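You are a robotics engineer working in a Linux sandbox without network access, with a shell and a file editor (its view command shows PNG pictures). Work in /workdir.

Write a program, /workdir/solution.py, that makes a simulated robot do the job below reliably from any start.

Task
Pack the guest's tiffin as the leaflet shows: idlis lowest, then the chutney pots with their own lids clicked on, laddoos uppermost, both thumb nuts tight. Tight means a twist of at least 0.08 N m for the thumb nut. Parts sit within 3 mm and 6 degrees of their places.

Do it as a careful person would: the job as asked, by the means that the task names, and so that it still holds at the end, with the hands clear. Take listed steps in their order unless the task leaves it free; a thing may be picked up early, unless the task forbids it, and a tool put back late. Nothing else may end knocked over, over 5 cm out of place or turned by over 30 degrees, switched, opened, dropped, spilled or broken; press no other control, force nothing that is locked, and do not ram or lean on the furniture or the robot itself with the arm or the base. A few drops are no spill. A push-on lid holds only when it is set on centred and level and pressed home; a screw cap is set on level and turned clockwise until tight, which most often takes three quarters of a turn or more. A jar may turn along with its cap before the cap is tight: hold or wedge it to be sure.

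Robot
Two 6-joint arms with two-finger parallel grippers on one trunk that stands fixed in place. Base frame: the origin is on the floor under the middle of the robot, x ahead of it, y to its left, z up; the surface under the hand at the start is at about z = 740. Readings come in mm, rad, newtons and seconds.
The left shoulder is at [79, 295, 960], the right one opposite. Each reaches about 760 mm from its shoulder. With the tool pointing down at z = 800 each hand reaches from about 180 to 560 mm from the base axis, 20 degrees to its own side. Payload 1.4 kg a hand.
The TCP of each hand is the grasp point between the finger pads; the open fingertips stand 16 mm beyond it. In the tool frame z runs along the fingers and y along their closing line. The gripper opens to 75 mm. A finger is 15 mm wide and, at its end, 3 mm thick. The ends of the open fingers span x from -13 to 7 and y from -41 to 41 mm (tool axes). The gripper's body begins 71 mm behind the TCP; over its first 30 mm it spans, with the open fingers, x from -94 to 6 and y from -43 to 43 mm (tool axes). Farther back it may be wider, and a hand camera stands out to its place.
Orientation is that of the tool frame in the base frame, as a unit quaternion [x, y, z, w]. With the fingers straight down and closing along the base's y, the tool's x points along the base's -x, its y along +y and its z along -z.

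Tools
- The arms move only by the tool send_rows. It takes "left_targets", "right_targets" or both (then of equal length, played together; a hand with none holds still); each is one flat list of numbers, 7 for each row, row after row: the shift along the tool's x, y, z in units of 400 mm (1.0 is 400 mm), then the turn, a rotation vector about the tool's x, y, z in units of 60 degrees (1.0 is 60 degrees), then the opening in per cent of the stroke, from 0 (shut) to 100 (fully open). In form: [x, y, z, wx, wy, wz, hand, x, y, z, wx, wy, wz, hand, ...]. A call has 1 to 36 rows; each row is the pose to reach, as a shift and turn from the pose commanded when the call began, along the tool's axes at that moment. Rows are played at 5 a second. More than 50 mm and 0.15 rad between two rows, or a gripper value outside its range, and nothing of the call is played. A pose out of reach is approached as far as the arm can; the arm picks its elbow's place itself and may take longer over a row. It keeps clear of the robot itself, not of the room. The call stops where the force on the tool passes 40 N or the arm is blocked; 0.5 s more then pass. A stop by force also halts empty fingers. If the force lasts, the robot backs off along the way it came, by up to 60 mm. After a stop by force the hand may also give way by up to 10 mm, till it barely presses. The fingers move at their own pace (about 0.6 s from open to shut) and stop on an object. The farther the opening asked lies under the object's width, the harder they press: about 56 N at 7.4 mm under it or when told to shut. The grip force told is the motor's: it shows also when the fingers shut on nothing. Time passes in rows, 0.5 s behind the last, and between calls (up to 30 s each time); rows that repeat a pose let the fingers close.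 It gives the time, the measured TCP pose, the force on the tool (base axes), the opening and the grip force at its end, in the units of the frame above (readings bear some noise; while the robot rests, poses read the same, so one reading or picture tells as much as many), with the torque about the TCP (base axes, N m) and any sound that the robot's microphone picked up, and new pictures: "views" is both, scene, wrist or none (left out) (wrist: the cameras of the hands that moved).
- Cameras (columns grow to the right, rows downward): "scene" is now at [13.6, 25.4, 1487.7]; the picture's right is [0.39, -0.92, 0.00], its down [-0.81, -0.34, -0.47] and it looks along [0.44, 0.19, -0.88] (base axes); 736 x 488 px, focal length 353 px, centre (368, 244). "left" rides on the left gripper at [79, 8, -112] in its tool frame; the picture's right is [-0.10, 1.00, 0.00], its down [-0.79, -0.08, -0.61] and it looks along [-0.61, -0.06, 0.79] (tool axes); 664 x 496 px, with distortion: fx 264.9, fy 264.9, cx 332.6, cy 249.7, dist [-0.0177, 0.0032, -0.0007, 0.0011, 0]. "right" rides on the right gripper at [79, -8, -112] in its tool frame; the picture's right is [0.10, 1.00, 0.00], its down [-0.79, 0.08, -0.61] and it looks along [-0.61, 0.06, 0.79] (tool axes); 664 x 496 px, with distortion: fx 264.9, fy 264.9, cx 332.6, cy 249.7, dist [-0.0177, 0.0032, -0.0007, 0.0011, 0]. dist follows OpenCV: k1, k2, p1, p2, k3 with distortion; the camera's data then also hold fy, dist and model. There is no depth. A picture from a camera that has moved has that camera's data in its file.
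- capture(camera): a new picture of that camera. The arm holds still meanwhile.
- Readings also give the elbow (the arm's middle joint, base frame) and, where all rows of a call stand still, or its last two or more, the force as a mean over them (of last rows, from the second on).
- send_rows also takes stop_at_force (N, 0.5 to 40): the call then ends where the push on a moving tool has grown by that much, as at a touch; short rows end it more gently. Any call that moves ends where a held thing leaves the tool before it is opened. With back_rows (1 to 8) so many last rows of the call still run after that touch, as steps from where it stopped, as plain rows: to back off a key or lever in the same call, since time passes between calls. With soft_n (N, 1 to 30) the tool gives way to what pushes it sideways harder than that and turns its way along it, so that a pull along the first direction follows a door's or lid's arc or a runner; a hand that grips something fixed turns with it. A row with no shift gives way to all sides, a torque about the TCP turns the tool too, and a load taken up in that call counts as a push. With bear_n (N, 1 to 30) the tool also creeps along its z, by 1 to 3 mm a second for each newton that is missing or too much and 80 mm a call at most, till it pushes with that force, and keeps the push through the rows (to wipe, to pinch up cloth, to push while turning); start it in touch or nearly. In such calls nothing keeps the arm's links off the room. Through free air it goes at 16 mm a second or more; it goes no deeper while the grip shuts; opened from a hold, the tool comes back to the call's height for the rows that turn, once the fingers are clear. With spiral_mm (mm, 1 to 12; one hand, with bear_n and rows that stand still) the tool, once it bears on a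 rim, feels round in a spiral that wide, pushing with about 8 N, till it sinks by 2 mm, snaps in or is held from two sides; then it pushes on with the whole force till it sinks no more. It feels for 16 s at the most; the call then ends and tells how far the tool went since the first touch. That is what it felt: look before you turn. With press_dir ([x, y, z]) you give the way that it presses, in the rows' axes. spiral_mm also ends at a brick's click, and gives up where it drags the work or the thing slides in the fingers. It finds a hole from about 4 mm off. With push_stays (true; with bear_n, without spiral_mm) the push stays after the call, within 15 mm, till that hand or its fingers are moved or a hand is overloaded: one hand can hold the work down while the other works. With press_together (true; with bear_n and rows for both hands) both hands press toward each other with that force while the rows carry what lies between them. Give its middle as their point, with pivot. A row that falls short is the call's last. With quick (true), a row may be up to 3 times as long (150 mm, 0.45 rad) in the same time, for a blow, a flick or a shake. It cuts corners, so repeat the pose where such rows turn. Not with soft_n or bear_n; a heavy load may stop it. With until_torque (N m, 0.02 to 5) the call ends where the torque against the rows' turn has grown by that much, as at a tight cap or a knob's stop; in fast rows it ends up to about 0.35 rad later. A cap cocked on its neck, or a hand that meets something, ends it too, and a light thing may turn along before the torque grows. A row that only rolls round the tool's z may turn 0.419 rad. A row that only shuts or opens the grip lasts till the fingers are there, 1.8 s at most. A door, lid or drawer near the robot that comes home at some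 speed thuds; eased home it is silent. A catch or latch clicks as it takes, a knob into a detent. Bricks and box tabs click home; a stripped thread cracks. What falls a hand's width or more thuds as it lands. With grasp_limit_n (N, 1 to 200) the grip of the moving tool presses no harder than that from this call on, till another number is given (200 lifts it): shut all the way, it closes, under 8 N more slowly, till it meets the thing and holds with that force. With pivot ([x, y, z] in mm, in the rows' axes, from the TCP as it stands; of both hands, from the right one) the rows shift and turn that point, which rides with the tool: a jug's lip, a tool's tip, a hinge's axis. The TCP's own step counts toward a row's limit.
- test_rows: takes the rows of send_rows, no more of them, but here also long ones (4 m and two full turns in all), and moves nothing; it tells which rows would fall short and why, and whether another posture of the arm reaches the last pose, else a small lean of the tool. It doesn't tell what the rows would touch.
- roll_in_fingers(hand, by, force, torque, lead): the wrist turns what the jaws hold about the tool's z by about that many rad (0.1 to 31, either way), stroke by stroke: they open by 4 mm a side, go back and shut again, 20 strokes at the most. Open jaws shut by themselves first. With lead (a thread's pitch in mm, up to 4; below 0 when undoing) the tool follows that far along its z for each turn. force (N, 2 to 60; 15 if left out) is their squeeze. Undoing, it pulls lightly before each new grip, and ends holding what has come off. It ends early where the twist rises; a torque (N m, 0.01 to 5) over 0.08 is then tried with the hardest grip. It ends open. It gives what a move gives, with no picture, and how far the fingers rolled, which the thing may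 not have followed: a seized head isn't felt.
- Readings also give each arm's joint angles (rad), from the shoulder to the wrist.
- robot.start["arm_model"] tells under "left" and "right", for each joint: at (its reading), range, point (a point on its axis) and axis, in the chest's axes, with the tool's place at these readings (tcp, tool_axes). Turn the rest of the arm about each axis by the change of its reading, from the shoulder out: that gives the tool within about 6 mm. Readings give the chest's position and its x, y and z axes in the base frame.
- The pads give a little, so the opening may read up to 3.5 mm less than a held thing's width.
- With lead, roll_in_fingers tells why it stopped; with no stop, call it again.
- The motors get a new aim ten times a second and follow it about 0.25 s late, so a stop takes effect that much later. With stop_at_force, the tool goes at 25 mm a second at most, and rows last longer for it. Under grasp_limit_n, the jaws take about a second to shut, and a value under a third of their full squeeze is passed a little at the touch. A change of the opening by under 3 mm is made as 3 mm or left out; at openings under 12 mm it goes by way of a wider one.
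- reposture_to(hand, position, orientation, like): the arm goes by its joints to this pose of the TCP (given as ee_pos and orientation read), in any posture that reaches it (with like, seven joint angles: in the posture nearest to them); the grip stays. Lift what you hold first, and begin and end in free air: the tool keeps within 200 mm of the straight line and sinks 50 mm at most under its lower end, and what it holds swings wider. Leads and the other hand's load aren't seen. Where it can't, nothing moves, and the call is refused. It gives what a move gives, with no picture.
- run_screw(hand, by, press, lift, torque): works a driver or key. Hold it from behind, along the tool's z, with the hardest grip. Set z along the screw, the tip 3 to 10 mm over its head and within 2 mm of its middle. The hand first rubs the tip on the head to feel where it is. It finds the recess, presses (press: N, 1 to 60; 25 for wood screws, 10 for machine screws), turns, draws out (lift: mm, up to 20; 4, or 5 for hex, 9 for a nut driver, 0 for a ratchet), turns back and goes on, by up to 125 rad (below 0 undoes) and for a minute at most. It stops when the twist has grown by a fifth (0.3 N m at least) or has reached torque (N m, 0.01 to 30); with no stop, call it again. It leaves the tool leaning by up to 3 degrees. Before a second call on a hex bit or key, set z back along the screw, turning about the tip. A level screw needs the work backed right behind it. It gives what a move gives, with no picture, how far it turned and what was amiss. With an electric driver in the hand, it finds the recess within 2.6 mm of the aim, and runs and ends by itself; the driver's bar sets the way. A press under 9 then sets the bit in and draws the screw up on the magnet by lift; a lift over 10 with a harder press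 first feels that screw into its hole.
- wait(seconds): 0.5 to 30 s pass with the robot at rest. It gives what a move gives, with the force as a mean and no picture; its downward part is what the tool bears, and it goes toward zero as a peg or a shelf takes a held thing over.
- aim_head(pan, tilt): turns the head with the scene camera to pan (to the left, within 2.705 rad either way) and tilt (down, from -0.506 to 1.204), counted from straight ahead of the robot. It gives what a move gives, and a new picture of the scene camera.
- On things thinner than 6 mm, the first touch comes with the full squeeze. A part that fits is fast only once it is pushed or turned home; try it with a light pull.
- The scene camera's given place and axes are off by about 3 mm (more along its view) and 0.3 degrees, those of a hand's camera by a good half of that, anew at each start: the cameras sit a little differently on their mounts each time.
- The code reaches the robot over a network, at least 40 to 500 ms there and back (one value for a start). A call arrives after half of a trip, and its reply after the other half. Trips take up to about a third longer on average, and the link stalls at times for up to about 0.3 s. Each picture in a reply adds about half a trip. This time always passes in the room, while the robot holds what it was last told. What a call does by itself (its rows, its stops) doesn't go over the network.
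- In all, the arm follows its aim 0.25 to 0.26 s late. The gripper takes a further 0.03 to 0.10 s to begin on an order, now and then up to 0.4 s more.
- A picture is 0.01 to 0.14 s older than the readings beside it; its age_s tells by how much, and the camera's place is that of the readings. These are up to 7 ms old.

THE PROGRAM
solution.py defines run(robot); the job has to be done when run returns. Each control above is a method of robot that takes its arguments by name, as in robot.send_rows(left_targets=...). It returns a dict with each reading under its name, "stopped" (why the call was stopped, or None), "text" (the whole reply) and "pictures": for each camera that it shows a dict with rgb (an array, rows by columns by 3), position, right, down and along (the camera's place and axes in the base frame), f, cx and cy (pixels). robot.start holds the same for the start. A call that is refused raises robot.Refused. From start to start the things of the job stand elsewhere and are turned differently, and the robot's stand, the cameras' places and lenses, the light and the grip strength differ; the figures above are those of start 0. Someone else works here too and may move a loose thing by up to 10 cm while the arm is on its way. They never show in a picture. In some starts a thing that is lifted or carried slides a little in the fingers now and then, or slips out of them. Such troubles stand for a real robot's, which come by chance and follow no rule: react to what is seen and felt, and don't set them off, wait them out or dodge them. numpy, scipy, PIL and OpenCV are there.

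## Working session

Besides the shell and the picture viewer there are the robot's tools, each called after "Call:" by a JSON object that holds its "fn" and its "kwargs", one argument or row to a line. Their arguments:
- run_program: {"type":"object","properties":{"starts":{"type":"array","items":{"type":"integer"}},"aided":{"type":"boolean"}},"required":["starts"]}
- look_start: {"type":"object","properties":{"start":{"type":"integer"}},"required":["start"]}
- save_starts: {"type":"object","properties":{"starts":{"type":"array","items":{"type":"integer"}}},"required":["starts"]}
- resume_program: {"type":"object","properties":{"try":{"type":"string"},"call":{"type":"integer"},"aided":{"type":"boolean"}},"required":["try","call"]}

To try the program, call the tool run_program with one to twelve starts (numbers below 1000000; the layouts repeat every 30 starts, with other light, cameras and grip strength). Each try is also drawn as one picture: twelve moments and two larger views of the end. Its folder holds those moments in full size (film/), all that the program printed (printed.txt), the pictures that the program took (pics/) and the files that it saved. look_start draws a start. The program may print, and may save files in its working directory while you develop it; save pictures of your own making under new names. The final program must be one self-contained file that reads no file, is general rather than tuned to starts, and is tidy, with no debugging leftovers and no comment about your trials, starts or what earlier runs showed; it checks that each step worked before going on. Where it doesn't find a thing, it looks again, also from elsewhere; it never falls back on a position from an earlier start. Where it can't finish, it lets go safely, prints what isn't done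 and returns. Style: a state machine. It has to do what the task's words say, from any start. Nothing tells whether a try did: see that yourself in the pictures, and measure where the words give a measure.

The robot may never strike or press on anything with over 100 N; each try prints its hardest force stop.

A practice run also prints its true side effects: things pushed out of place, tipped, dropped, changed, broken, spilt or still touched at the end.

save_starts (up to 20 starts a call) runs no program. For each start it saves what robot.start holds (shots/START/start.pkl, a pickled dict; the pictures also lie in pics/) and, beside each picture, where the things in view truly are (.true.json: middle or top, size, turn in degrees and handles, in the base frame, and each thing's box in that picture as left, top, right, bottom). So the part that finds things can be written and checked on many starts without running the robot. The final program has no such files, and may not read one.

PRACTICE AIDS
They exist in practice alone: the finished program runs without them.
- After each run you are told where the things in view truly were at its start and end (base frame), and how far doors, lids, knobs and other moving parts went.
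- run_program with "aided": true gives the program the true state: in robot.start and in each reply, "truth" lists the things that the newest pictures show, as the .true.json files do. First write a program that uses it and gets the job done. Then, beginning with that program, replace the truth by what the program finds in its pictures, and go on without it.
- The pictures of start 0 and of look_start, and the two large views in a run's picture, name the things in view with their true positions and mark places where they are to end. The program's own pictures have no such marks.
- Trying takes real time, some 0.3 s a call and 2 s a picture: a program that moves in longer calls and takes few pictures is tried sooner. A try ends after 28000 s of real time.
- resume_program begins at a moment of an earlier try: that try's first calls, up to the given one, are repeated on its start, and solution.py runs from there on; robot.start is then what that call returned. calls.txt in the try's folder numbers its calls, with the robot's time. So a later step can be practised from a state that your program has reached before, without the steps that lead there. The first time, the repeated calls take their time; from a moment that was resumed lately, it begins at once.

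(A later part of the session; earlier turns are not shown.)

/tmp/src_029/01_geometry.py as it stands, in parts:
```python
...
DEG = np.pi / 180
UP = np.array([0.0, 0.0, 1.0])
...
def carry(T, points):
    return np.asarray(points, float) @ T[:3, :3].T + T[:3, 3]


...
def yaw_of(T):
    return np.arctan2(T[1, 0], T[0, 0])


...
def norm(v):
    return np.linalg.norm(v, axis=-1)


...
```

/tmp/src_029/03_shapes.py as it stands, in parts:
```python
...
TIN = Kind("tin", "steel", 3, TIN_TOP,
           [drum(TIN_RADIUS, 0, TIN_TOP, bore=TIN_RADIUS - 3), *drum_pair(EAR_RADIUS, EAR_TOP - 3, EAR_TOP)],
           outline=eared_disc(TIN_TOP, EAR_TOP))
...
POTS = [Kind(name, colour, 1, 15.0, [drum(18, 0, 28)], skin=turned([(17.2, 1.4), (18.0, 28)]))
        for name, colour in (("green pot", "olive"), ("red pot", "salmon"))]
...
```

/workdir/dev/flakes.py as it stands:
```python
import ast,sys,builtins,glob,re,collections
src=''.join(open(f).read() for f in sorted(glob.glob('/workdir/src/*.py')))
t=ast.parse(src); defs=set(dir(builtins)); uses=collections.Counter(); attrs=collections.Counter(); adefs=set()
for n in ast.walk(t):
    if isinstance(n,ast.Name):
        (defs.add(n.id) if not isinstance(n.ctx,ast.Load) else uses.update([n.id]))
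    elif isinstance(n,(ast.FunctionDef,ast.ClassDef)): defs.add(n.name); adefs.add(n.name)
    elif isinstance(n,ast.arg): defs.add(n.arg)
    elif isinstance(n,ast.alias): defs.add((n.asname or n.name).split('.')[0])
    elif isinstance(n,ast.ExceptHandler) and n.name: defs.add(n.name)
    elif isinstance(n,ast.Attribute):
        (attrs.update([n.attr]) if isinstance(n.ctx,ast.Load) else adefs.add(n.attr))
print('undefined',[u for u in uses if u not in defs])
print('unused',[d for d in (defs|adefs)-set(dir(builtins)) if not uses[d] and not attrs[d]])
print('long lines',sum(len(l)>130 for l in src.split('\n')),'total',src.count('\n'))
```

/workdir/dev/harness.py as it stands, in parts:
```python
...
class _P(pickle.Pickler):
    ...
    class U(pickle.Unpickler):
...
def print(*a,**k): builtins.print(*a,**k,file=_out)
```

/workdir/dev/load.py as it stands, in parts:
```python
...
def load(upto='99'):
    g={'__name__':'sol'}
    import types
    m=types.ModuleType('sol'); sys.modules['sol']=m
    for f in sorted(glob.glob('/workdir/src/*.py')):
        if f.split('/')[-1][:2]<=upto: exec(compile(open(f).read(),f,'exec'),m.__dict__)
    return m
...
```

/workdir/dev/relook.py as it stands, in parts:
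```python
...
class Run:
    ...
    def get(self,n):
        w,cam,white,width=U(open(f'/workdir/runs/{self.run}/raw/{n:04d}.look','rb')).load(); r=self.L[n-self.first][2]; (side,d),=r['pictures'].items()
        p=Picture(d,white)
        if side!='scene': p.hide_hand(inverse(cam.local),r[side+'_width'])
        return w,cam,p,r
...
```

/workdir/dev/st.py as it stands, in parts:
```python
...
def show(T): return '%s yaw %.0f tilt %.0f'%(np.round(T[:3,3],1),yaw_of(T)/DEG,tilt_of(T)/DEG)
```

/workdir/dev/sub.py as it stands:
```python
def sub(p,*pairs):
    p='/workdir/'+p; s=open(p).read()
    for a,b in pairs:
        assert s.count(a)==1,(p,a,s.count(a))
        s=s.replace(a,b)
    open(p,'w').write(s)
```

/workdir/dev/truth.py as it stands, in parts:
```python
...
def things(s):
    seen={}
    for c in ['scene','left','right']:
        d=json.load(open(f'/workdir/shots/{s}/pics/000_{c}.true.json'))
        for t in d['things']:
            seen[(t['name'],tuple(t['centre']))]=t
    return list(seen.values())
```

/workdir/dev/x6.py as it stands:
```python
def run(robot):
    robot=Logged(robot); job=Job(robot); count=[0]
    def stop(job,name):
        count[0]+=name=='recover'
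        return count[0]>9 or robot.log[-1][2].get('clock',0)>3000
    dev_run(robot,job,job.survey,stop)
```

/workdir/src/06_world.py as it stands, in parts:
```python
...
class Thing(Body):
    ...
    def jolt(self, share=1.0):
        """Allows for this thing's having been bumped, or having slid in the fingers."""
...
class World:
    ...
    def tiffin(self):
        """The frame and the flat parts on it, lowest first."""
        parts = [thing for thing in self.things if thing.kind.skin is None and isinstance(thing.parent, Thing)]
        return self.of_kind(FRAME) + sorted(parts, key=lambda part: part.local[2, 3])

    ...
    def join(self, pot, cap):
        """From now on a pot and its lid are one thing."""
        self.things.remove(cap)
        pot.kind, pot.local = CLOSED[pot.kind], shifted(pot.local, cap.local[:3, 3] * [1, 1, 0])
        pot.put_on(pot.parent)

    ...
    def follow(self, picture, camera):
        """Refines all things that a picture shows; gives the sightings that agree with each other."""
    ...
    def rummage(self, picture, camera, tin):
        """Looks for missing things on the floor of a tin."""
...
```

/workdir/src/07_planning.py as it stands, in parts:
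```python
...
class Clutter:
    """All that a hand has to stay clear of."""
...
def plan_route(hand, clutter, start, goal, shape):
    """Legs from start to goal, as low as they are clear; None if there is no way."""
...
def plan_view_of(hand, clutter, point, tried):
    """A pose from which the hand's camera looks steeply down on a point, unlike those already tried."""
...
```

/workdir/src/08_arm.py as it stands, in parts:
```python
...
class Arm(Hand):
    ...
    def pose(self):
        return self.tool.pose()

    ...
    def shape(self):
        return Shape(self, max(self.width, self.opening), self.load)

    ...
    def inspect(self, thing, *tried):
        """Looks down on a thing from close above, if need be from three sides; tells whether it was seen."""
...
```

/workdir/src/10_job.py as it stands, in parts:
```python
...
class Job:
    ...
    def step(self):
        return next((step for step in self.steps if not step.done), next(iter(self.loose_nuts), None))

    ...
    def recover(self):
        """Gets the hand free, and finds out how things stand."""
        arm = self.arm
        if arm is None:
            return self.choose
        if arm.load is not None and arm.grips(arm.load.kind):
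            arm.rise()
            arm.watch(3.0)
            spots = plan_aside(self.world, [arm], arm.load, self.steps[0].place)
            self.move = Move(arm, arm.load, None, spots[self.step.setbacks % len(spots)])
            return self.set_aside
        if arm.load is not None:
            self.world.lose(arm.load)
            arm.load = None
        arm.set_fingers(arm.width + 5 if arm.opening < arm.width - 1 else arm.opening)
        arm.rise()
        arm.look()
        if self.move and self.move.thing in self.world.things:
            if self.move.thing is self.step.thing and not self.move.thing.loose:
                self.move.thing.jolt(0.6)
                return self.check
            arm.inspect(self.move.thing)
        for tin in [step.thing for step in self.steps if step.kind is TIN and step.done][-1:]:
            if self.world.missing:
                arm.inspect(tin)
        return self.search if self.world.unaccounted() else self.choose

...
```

View /tmp/m.png

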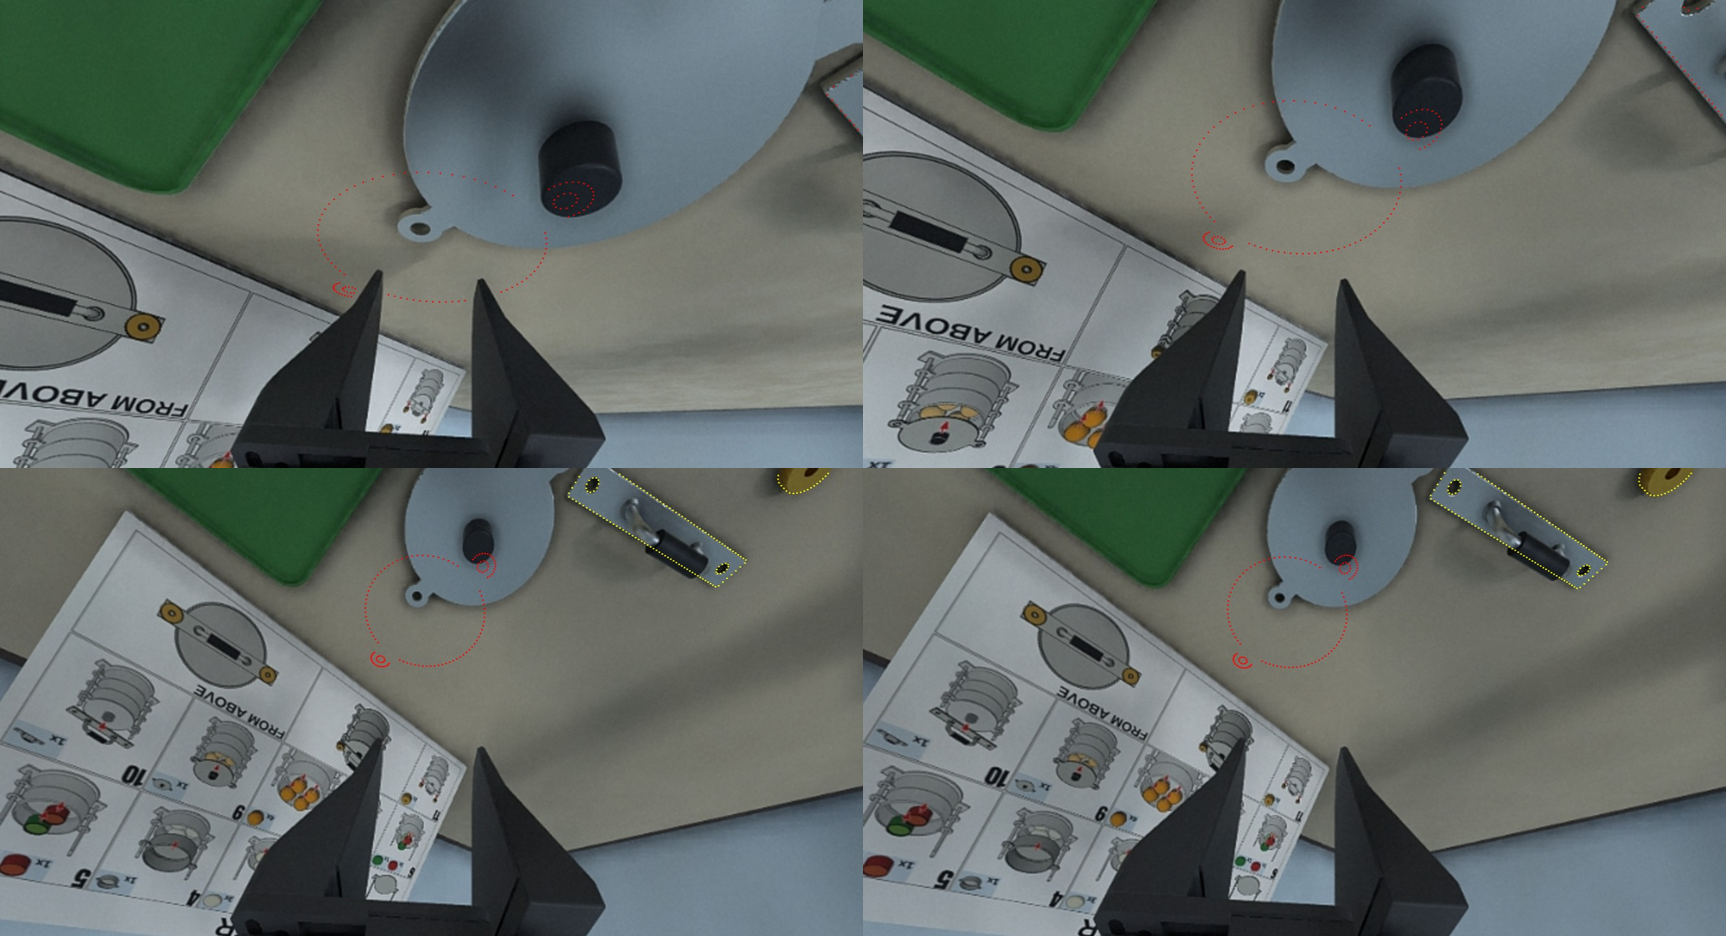

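```bash
cd /workdir/dev; export OMP_NUM_THREADS=1; cat st.py | head -30; cat > /tmp/t10.py <<'E'
import sys; sys.path.insert(0,'/workdir/dev')
from st import *
import os,collections
for run in sorted(glob.glob('/workdir/runs/029_*')):
    o=[]
    for k in (3,5,8,13):
        fs=sorted(glob.glob(run+'/state_*_%dchoose.pkl'%k))
        if not fs: continue
        job=U(open(fs[0],'rb')).load(); arm=job.arm; tin=[t for t in job.world.tiffin() if t.kind is TIN][-1]
        point=carry(tin.pose(),20*UP); tried=[]; t0=time.time(); s=''
        for _ in range(2):
            v=plan_view_of(arm,Clutter(job.world),point,tried)
            if v is None: s+=' None'; break
            eye=(v@arm.camera.local)[:3,3]; way=eye-point; tried.append(v)
            route=plan_route(arm,Clutter(job.world),arm.pose(),v,arm.shape())
            s+=' %d/%d/%d%s'%(np.degrees(np.arccos(way[2]/norm(way)))+.5,norm(way)+.5,yaw_of(v)/DEG,'' if route else '!')
        o.append('%d%s%s'%(k,arm.side[0],s))
    print(run[-2:],' | '.join(o),'%.1fs'%(time.time()-t0),flush=True)
E
python3 /tmp/t10.py
```

```text
import sys,time,io,pickle,glob; sys.path.insert(0,'/workdir/dev')
from relook import *
def state(run,call): return U(open(glob.glob(f'/workdir/runs/{run}/state_{call:04d}*')[0],'rb')).load()
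def show(T): return '%s yaw %.0f tilt %.0f'%(np.round(T[:3,3],1),yaw_of(T)/DEG,tilt_of(T)/DEG)
62 3l 0/210/160 0/250/-140 | 5l 0/210/-160 0/330/-100 | 8l 0/210/-160 0/290/-100 | 13l 0/250/40 5/210/99 0.2s
64 3r 0/330/-40 0/210/180 | 5r 0/210/180 0/330/120 | 8r 0/210/160 0/290/99 | 13r 0/210/140 0/210/-60 0.3s
65 3r 0/210/140 0/210/-20 | 5l 0/210/-160 0/290/-100 | 8l 0/290/-100 0/210/19 | 13r 0/210/120 0/210/-20 0.4s
69 3r 0/210/-40 0/210/140 | 5r 0/210/140 0/210/-40 | 8r 0/210/140 0/210/-60 | 13r 0/210/-40 0/210/120 0.3s
73 3r 0/290/-40 0/210/160 | 5r 0/210/160 0/290/-40 | 8l 0/210/-140 0/250/40 | 13r 0/210/140 0/210/-40 0.2s
76 3r 0/330/-20 0/210/180 | 5r 0/210/180 0/330/120 | 8r 0/210/160 0/290/99 | 13r 0/210/140 0/250/-40 0.3s
77 3r 0/210/-40 0/210/160 | 5r 0/210/160 0/330/99 | 8r 0/210/-60 0/210/120 | 13r 0/210/140 0/210/-60 0.3s
78 3r 0/290/-20 0/210/160 | 5r 0/210/160 0/290/-40 | 8r 0/250/-20 0/210/140 | 13r 0/210/-40 0/210/140 0.2s
84 3l 0/210/160 0/290/-140 | 5l 0/210/-160 0/210/140 | 8l 0/210/180 0/290/-120 | 13l 0/210/40 0/250/-100 0.2s
85 3r 0/330/-20 0/210/160 | 5r 0/210/160 0/330/99 | 8r 0/210/140 12/210/-160 | 13r 0/210/140 0/250/-20 0.4s
87 3r 0/250/-60 0/210/160 0.3s
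88 3r 0/210/140 0/210/-20 | 5r 0/210/-20 0/210/140 | 8r 0/210/120 0/210/-40 | 13r 0/210/-20 0/210/120 0.4s
```

```bash
cd /workdir; (cd dev; export OMP_NUM_THREADS=1; timeout 500 python3 smoke.py 2 2>&1 | tail -5) ; for s in 76 84; do grep -B7 -A14 "held thing left" runs/029_start$s/out.txt | cut -c1-185 | head -24; echo; done; grep -l "held thing left\|slipped out" runs/*/out.txt
```

```text
added red pot lid
set_aside frame 27; set_aside frame 71; put_in frame 111; put_in tin 158; put_in idli 216; put_in idli 271; put_in idli 337; put_in tin 401; put_in green pot 461; set_aside red pot 516; put_in red pot 559; put_in green pot lid 614; set_aside red pot lid 673; put_in red pot lid 714; put_in tin 770; put_in laddoo 822; put_in laddoo 870; put_in laddoo 915; put_in laddoo 963; set_aside lid 1018; set_aside lid 1057; put_in lid 1099; put_in handle 1151; put_in thumb nut 1207; set_aside thumb nut 1262; put_in thumb nut 1300; tighten thumb nut 1328; tighten thumb nut 1599; tighten thumb nut 1882; finish None 1928; 
start 2 clock 1933 calls 873 cpu 113
  #653 look 2 lid 1.00/0.92 [ 311.9 -303.8  740.1] yaw -90.1 tilt 0.0 | truth [ 312. -303.  753.] yaw 90 tilt 0 z [740.0, 765.0]
  #655 look 1 lid 1.00/0.88 [ 312.1 -304.   740.1] yaw -90.1 tilt 0.0 | truth [ 312. -303.  753.] yaw 90 tilt 0 z [740.0, 765.0]
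    settle 1.8 -> 1.8 (0)
    settle 0.8 -> 0.8 (0)
    #657 fingers 0.0 -> 20.8  F 53.1
  #660 look 1 lid 1.00/0.85 [ 311.3 -304.4  752.8] yaw -89.6 tilt 0.3 | truth [ 312. -303.  765.] yaw 90 tilt 0 z [752.0, 777.0] inhand [-0.   0.2 -0.5 -0.   0.1 -0.1]
#660 == set_aside step 15 lid
   #661 STOP stopped in row 17 (right hand): the held thing left the tool; the commanded pose is now the measured one
Setback: the right hand was stopped: stopped in row 17 (right hand): the held thing left the tool; the commanded pose is now the measured one
#661 == recover step 15 lid
    #662 fingers 0.0 -> 0.0  F 39.5
  #664 look 2 lid 1.00/0.96 [ 324.6 -335.8  740. ] yaw 144.2 tilt 0.0 | truth [ 325. -335.  752.] yaw 144 tilt 0 z [740.0, 765.0]
  #666 look 1 lid 1.00/1.00 [ 324.8 -335.7  740. ] yaw 144.3 tilt 0.0 | truth [ 325. -335.  752.] yaw 144 tilt 0 z [740.0, 765.0]
#666 == choose step 15 lid
   plan right lid [ 324.8 -335.7  740. ] yaw 144.3 tilt 0.0 pitch 0 to [309.1 -28.9 864.9] yaw 89.9 tilt 0.2 1.0s
#666 == fetch step 15 lid
    #667 fingers 40.0 -> 39.9  F 0.0
  #669 look 1 lid 1.00/0.92 [ 324.8 -335.7  740. ] yaw 144.3 tilt 0.1 | truth [ 325. -335.  752.] yaw 144 tilt 0 z [740.0, 765.0]
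  #671 look 1 lid 1.00/0.88 [ 325.  -335.6  740. ] yaw 144.3 tilt 0.1 | truth [ 325. -335.  752.] yaw 144 tilt 0 z [740.0, 765.0]
    settle 1.4 -> 1.4 (0)
    settle 0.6 -> 0.6 (0)
    #673 fingers 0.0 -> 20.8  F 53.6
  #676 look 1 lid 1.00/0.85 [ 322.9 -336.6  752.8] yaw 144.1 tilt 0.5 | truth [ 324. -335.  765.] yaw 144 tilt 0 z [752.0, 777.0] inhand [ 0.3  0.2 -0.1  0.3  0.2 -0.2]

  #850 look 4 laddoo 0.98/1.00 [ 386.9 -150.9  743.7] yaw 7.0 tilt 0.5 | truth [ 386. -152.  759.] yaw -90 tilt 0 z [744.0, 775.0]
  #852 look 4 laddoo 0.98/1.00 [ 386.8 -150.9  743.7] yaw 6.7 tilt 0.6 | truth [ 386. -152.  759.] yaw -90 tilt 0 z [744.0, 775.0]
    settle 2.0 -> 2.0 (0)
    settle 2.6 -> 0.8 (4)
    #858 fingers 0.0 -> 32.2  F 1.3
  #861 look 4 laddoo 0.97/0.62 [ 386.  -150.3  755.4] yaw 6.6 tilt 1.4 | truth [ 385. -151.  771.] yaw -90 tilt 0 z [756.0, 787.0] inhand [ 0.4 -0.9  0.   0.5 -0.  -0.6]
#861 == put_in step 11 laddoo
   #862 STOP stopped in row 4 (left hand): the held thing left the tool; the commanded pose is now the measured one
Setback: the left hand was stopped: stopped in row 4 (left hand): the held thing left the tool; the commanded pose is now the measured one
#862 == recover step 11 laddoo
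    #863 fingers 21.1 -> 21.1  F 0.1
  #865 look 3 laddoo 0.90/1.00 [ 386.1 -149.3  744. ] yaw -0.0 tilt 0.0 | truth [ 386. -150.  759.] yaw -102 tilt 0 z [744.0, 775.0]
  #867 look 4 laddoo 1.00/1.00 [ 386.2 -149.3  744. ] yaw -0.1 tilt 0.0 | truth [ 386. -150.  759.] yaw -102 tilt 0 z [744.0, 775.0]
#867 == choose step 11 laddoo
   plan left laddoo [ 386.2 -149.3  744. ] yaw -0.1 tilt 0.0 pitch 32 to [306.   83.5 828.7] yaw -100.5 tilt 0.2 17.4s
#867 == fetch step 11 laddoo
    #868 fingers 44.0 -> 44.1  F 0.0
  #870 look 4 laddoo 0.98/1.00 [ 386.3 -149.2  743.9] yaw 0.2 tilt 0.0 | truth [ 386. -150.  759.] yaw -102 tilt 0 z [744.0, 775.0]
  #872 look 4 laddoo 1.00/1.00 [ 386.3 -149.1  743.8] yaw 0.6 tilt 0.1 | truth [ 386. -150.  759.] yaw -102 tilt 0 z [744.0, 775.0]
    settle 4.3 -> 1.5 (1)
    settle 2.1 -> 0.4 (1)
    #876 fingers 0.0 -> 31.9  F 3.6
  #879 look 4 laddoo 0.97/0.65 [ 386.1 -147.7  757.7] yaw 0.8 tilt 1.4 | truth [ 385. -150.  773.] yaw -102 tilt 1 z [757.0, 788.0] inhand [-0.3 -1.6  0.  -0.4  0.2 -0.3]

runs/013_start28/out.txt
runs/021_start20/out.txt
runs/021_start7/out.txt
runs/026_start37/out.txt
runs/026_start52/out.txt
runs/026_start53/out.txt
runs/026_start59/out.txt
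runs/029_start76/out.txt
runs/029_start84/out.txt
runs/029_start87/out.txt
```

```bash
cd /workdir; for r in 013_start28 021_start20 021_start7 026_start37 026_start52 026_start53 026_start59; do echo "== $r"; grep -B3 -A5 -m2 "^Setback.*\(held thing left\|slipped out\)" runs/$r/out.txt | grep -v fingers | cut -c1-165 | sed 's/; the commanded.*//' ; done 2>&1 | head -90
```

```text
== 013_start28
== 021_start20
   #346 STOP stopped in row 8 (right hand): the force on the tool passed its limit at 40 N (the readings are from after the stop)
  #347 look 3 idli UNSEEN [375.8 -36.  758.3] yaw 83.9 tilt 14.4 | truth [360. -16. 760.] yaw -94 tilt 164 z [743.0, 777.0] inhand [-0. -0. -0.  0. -0.  0.] doubted 
    settle 28.7 -> 23.9 (3)
Setback: the idli has slipped out
#350 == recover step 2 idli
   #351 right hand out of reach, approached as far as the arm can: row 1 (row 1: the arm can't take that pose from this posture; short by 0.0 mm and 0.07 rad)
  #353 look 6 idli UNSEEN [372.5 -39.6 760.7] yaw 84.4 tilt 14.9 | truth [356. -24. 759.] yaw -94 tilt 164 z [742.0, 776.0]
  #355 look 4 idli UNSEEN [372.5 -39.6 760.7] yaw 84.4 tilt 14.9 | truth [356. -24. 759.] yaw -94 tilt 164 z [742.0, 776.0]
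== 021_start7
  #238 look 6 idli 0.74/0.71 [335.6  51.5 815.5] yaw 36.9 tilt 11.8 | truth [337.  53. 825.] yaw -55 tilt 13 z [810.0, 841.0] inhand [ 0.1  0.1  0.   0.2 -0.1 -0.3]
    settle 24.5 -> 25.9 (3)
   #242 STOP stopped in row 9 (right hand): the held thing left the tool
Setback: the idli has slipped out
#242 == recover step 2 idli
  #245 look 7 idli UNSEEN [321.1  37.8 743.8] yaw 37.7 tilt 17.4
  #247 look 3 idli UNSEEN [321.1  37.8 743.8] yaw 37.7 tilt 17.4
#247 == search step 2 idli
== 026_start37
  #557 look 5 thumb nut 0.96/0.48 [ 339.6 -358.8  753.6] yaw -0.1 tilt 0.1 | truth [ 338. -359.  759.] yaw -51 tilt 0 z [753.0, 765.0] inhand [-0.  -0.1  0.   0.4  0
#557 == put_in step 7 thumb nut
   #558 STOP stopped in row 5 (right hand): the held thing left the tool
Setback: the right hand was stopped: stopped in row 5 (right hand): the held thing left the tool
#558 == recover step 7 thumb nut
  #561 look 8 thumb nut 0.90/1.00 [ 313.9 -399.3  740. ] yaw -0.0 tilt 0.0 | truth [ 312. -399.  746.] yaw -20 tilt 180 z [740.0, 752.0]
#561 == choose step 7 thumb nut
   plan right thumb nut [ 313.9 -399.3  740. ] yaw -0.0 tilt 0.0 pitch 0 to [351.4 -80.3 901.9] yaw 74.6 tilt 0.3 0.5s
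== 026_start52
== 026_start53
== 026_start59
  #226 look 2 red pot 1.00/0.67 [ 552.4 -339.8  749.4] yaw 1.1 tilt 2.0 | truth [ 551. -339.  763.] yaw -70 tilt 1 z [749.0, 778.0] inhand [ 0.1  1.5 -0.   0.4  0.  
#226 == put_in step 4 red pot
   #227 STOP stopped in row 6 (right hand): the held thing left the tool
Setback: the right hand was stopped: stopped in row 6 (right hand): the held thing left the tool
#227 == recover step 4 red pot
  #230 look 1 red pot 0.96/1.00 [ 539.5 -338.   740. ] yaw 0.0 tilt 0.0 | truth [ 538. -335.  754.] yaw -72 tilt 0 z [740.0, 768.0]
#230 == choose step 4 red pot
   plan right red pot [ 539.5 -338.   740. ] yaw 0.0 tilt 0.0 pitch 24 to [342.7   8.3 788.6] yaw 88.5 tilt 0.1 0.7s
```

```bash
cd /workdir && python3 - <<'E'
import sys; sys.path.insert(0,'dev')
from sub import sub
sub('src/10_job.py',
('''        if self.move and self.move.thing in self.world.things:
            if self.move.thing is self.step.thing and not self.move.thing.loose:
                self.move.thing.jolt(0.6)
                return self.check
            arm.inspect(self.move.thing)
''','''        if self.step.inside and self.step.thing in self.world.things and not self.step.thing.loose:
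            self.step.thing.jolt(0.6)
            return self.check
        if self.move and self.move.thing in self.world.things:
            arm.inspect(self.move.thing)
'''))
E
sed -i 's/>3000/>3400/' dev/x6.py; python3 dev/flakes.py; cat dev/mk.sh; sh dev/mk.sh dev/x6.py; cd dev; export OMP_NUM_THREADS=1; cat > /tmp/t11.py <<'E'
import sys; sys.path.insert(0,'/workdir/dev')
from st import *
w,cam,p,r=Run('029_start87').get(350)
w.missing.insert(0,Thing(w.belief,POTS[0]))
for t in list(w.things):
    if t.kind is POTS[0]: w.things.remove(t)
f=w.follow(p,cam); tin=w.tiffin()[-1]; g=w.rummage(p,cam,tin)
print([(t.kind.name,show(t.pose()),round(s.fill,2)) for t,s in g.items()],[t.kind.name for t in w.missing])
E
python3 /tmp/t11.py; timeout 500 python3 smoke.py 7 2>&1 | tail -2 | cut -c1-600
```

```text
undefined []
unused ['_']
long lines 6 total 2558
#!/bin/bash
# mk.sh extra...: solution.py = src modules + harness + hooks + extra
cd /workdir; cat src/*.py dev/harness.py dev/hooks.py "$@" > solution.py; python3 -m py_compile solution.py
[('idli', '[318.5 -21.8 748.1] yaw 74 tilt 0', np.float32(0.46))] ['green pot']
recover lid 1112; put_in lid 1139; put_in handle 1191; put_in thumb nut 1253; put_in thumb nut 1297; tighten thumb nut 1320; tighten thumb nut 1599; tighten thumb nut 1889; finish None 1933; 
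start 7 clock 1940 calls 873 cpu 107
```

```bash
cd /workdir/dev; export OMP_NUM_THREADS=1; timeout 500 python3 smoke.py 7 2>&1 | grep -v "^ *$" | cut -c1-330 | tail -8; cp -r ../src /tmp/src_030
```

```text
added tin
set_aside frame 23; set_aside frame 64; put_in frame 104; put_in tin 150; set_aside idli 226; put_in idli 264; set_aside idli 324; put_in idli 362; put_in idli 424; put_in tin 475; put_in green pot 540; put_in red pot 603; put_in green pot lid 652; put_in red pot lid 713; put_in tin 776; put_in laddoo 835; put_in laddoo 885; put
recover lid 1112; put_in lid 1139; put_in handle 1191; put_in thumb nut 1253; put_in thumb nut 1297; tighten thumb nut 1320; tighten thumb nut 1599; tighten thumb nut 1889; finish None 1933; 
start 7 clock 1940 calls 873 cpu 106
```

```bash
cd /workdir/dev; export OMP_NUM_THREADS=1; timeout 500 python3 smoke.py 7 2>&1 | grep -o "put_in laddoo [0-9]*; [^;]*lid.*" | cut -c1-400; cat smoke.py | head -60
```

```text
put_in laddoo 1003; set_aside lid 1060; set_aside lid 1096; Setback: no clear way for the left hand
# whole state machine on an ideal robot without pictures: catches crashes and planning dead ends
import sys,traceback,os
from dry30 import *
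class Fake:
    class Refused(Exception): pass
    def __init__(s,job): s.job=job; s.clock=0; s.T={a.side:a.chain.tool for a in job.arms}; s.w={a.side:75. for a in job.arms}; s.n=0
    def send_rows(s,**k):
        side='left' if 'left_targets' in k else 'right'; arm=[a for a in s.job.arms if a.side==side][0]
        rows=np.array(k[side+'_targets']).reshape(-1,7); assert len(rows)<=36; o=s.T[side]; last=o; stopped=None; s.n+=1
        for r in rows:
            T=o@pose(rot(r[3:6]*60*DEG),r[:3]*400); t=twist_between(last,T); assert norm(t[3:])<50 and norm(t[:3])<0.15,(t,); last=T
            if np.isnan(arm.chain.solve(T)).any(): print('OUT OF REACH',T[:3,3]); break
            s.T[side]=T
        s.clock+=0.2*len(rows)+0.5+0.4
        if 'until_torque' in k and s.job.step.thing.turns>6.1: s.T[side]=blend(o,last,0.1); stopped='the torque grew by the amount asked'
        w=rows[-1,6]*.75
        if w<1:
            th=arm.load or (s.job.move.thing if s.job.move else s.job.step.thing); w=GRIPS[th.kind].width if s.state!='drag' else 0
        s.w[side]=w; T=s.T[side]; q=np.zeros(7); q[Chain.MOVING]=arm.chain.solve(T)
        return {'stopped':stopped,'text':'heard: snap',side+'_orientation':Rotation.from_matrix(T[:3,:3]).as_quat(),side+'_ee_pos':T[:3,3],side+'_width':w,side+'_joint angles':q}
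def look(self,least=0):
    self.play([self.command]); return {t:None for t in self.world.things}
Arm.look=look
_put=Thing.put_on
def put_on(self,base):
    _put(self,base)
    if base is not None and self.kind.skin is None: self.local=self.local.copy(); self.local[2,3]=job.step.place[2,3]
Thing.put_on=put_on
def complete(job):
    w=job.world
    for th in list(w.missing):
        th.local=pose(np.eye(3),[0,0,th.kind.floor]); th.local=plan_aside(w,job.arms[1:],th,pose(np.eye(3),[330,-40,740]))[0]; w.missing.remove(th); w.things.append(th); print('added',th.kind.name)
for s in sys.argv[1:]:
    job=made(int(s)); complete(job); r=Fake(job); job.robot=r
    for a in job.arms: a.robot=r
    state=job.choose; o=[]; t0=time.time()
    while state:
        r.state=state.__name__; st=job.step
        def traced(state=state):
            try: return state()
            except Setback: raise
            except Exception: traceback.print_exc(); raise
        if r.state not in('choose','check','fetch'): print(r.state,st and st.kind.name,'%.0f'%r.clock,end='; ',flush=True)
        if r.state=='search': break
        state=job.attempt(traced)
    print('\nstart',s,'clock %.0f calls %d cpu %.0f'%(r.clock,r.n,time.time()-t0))
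```

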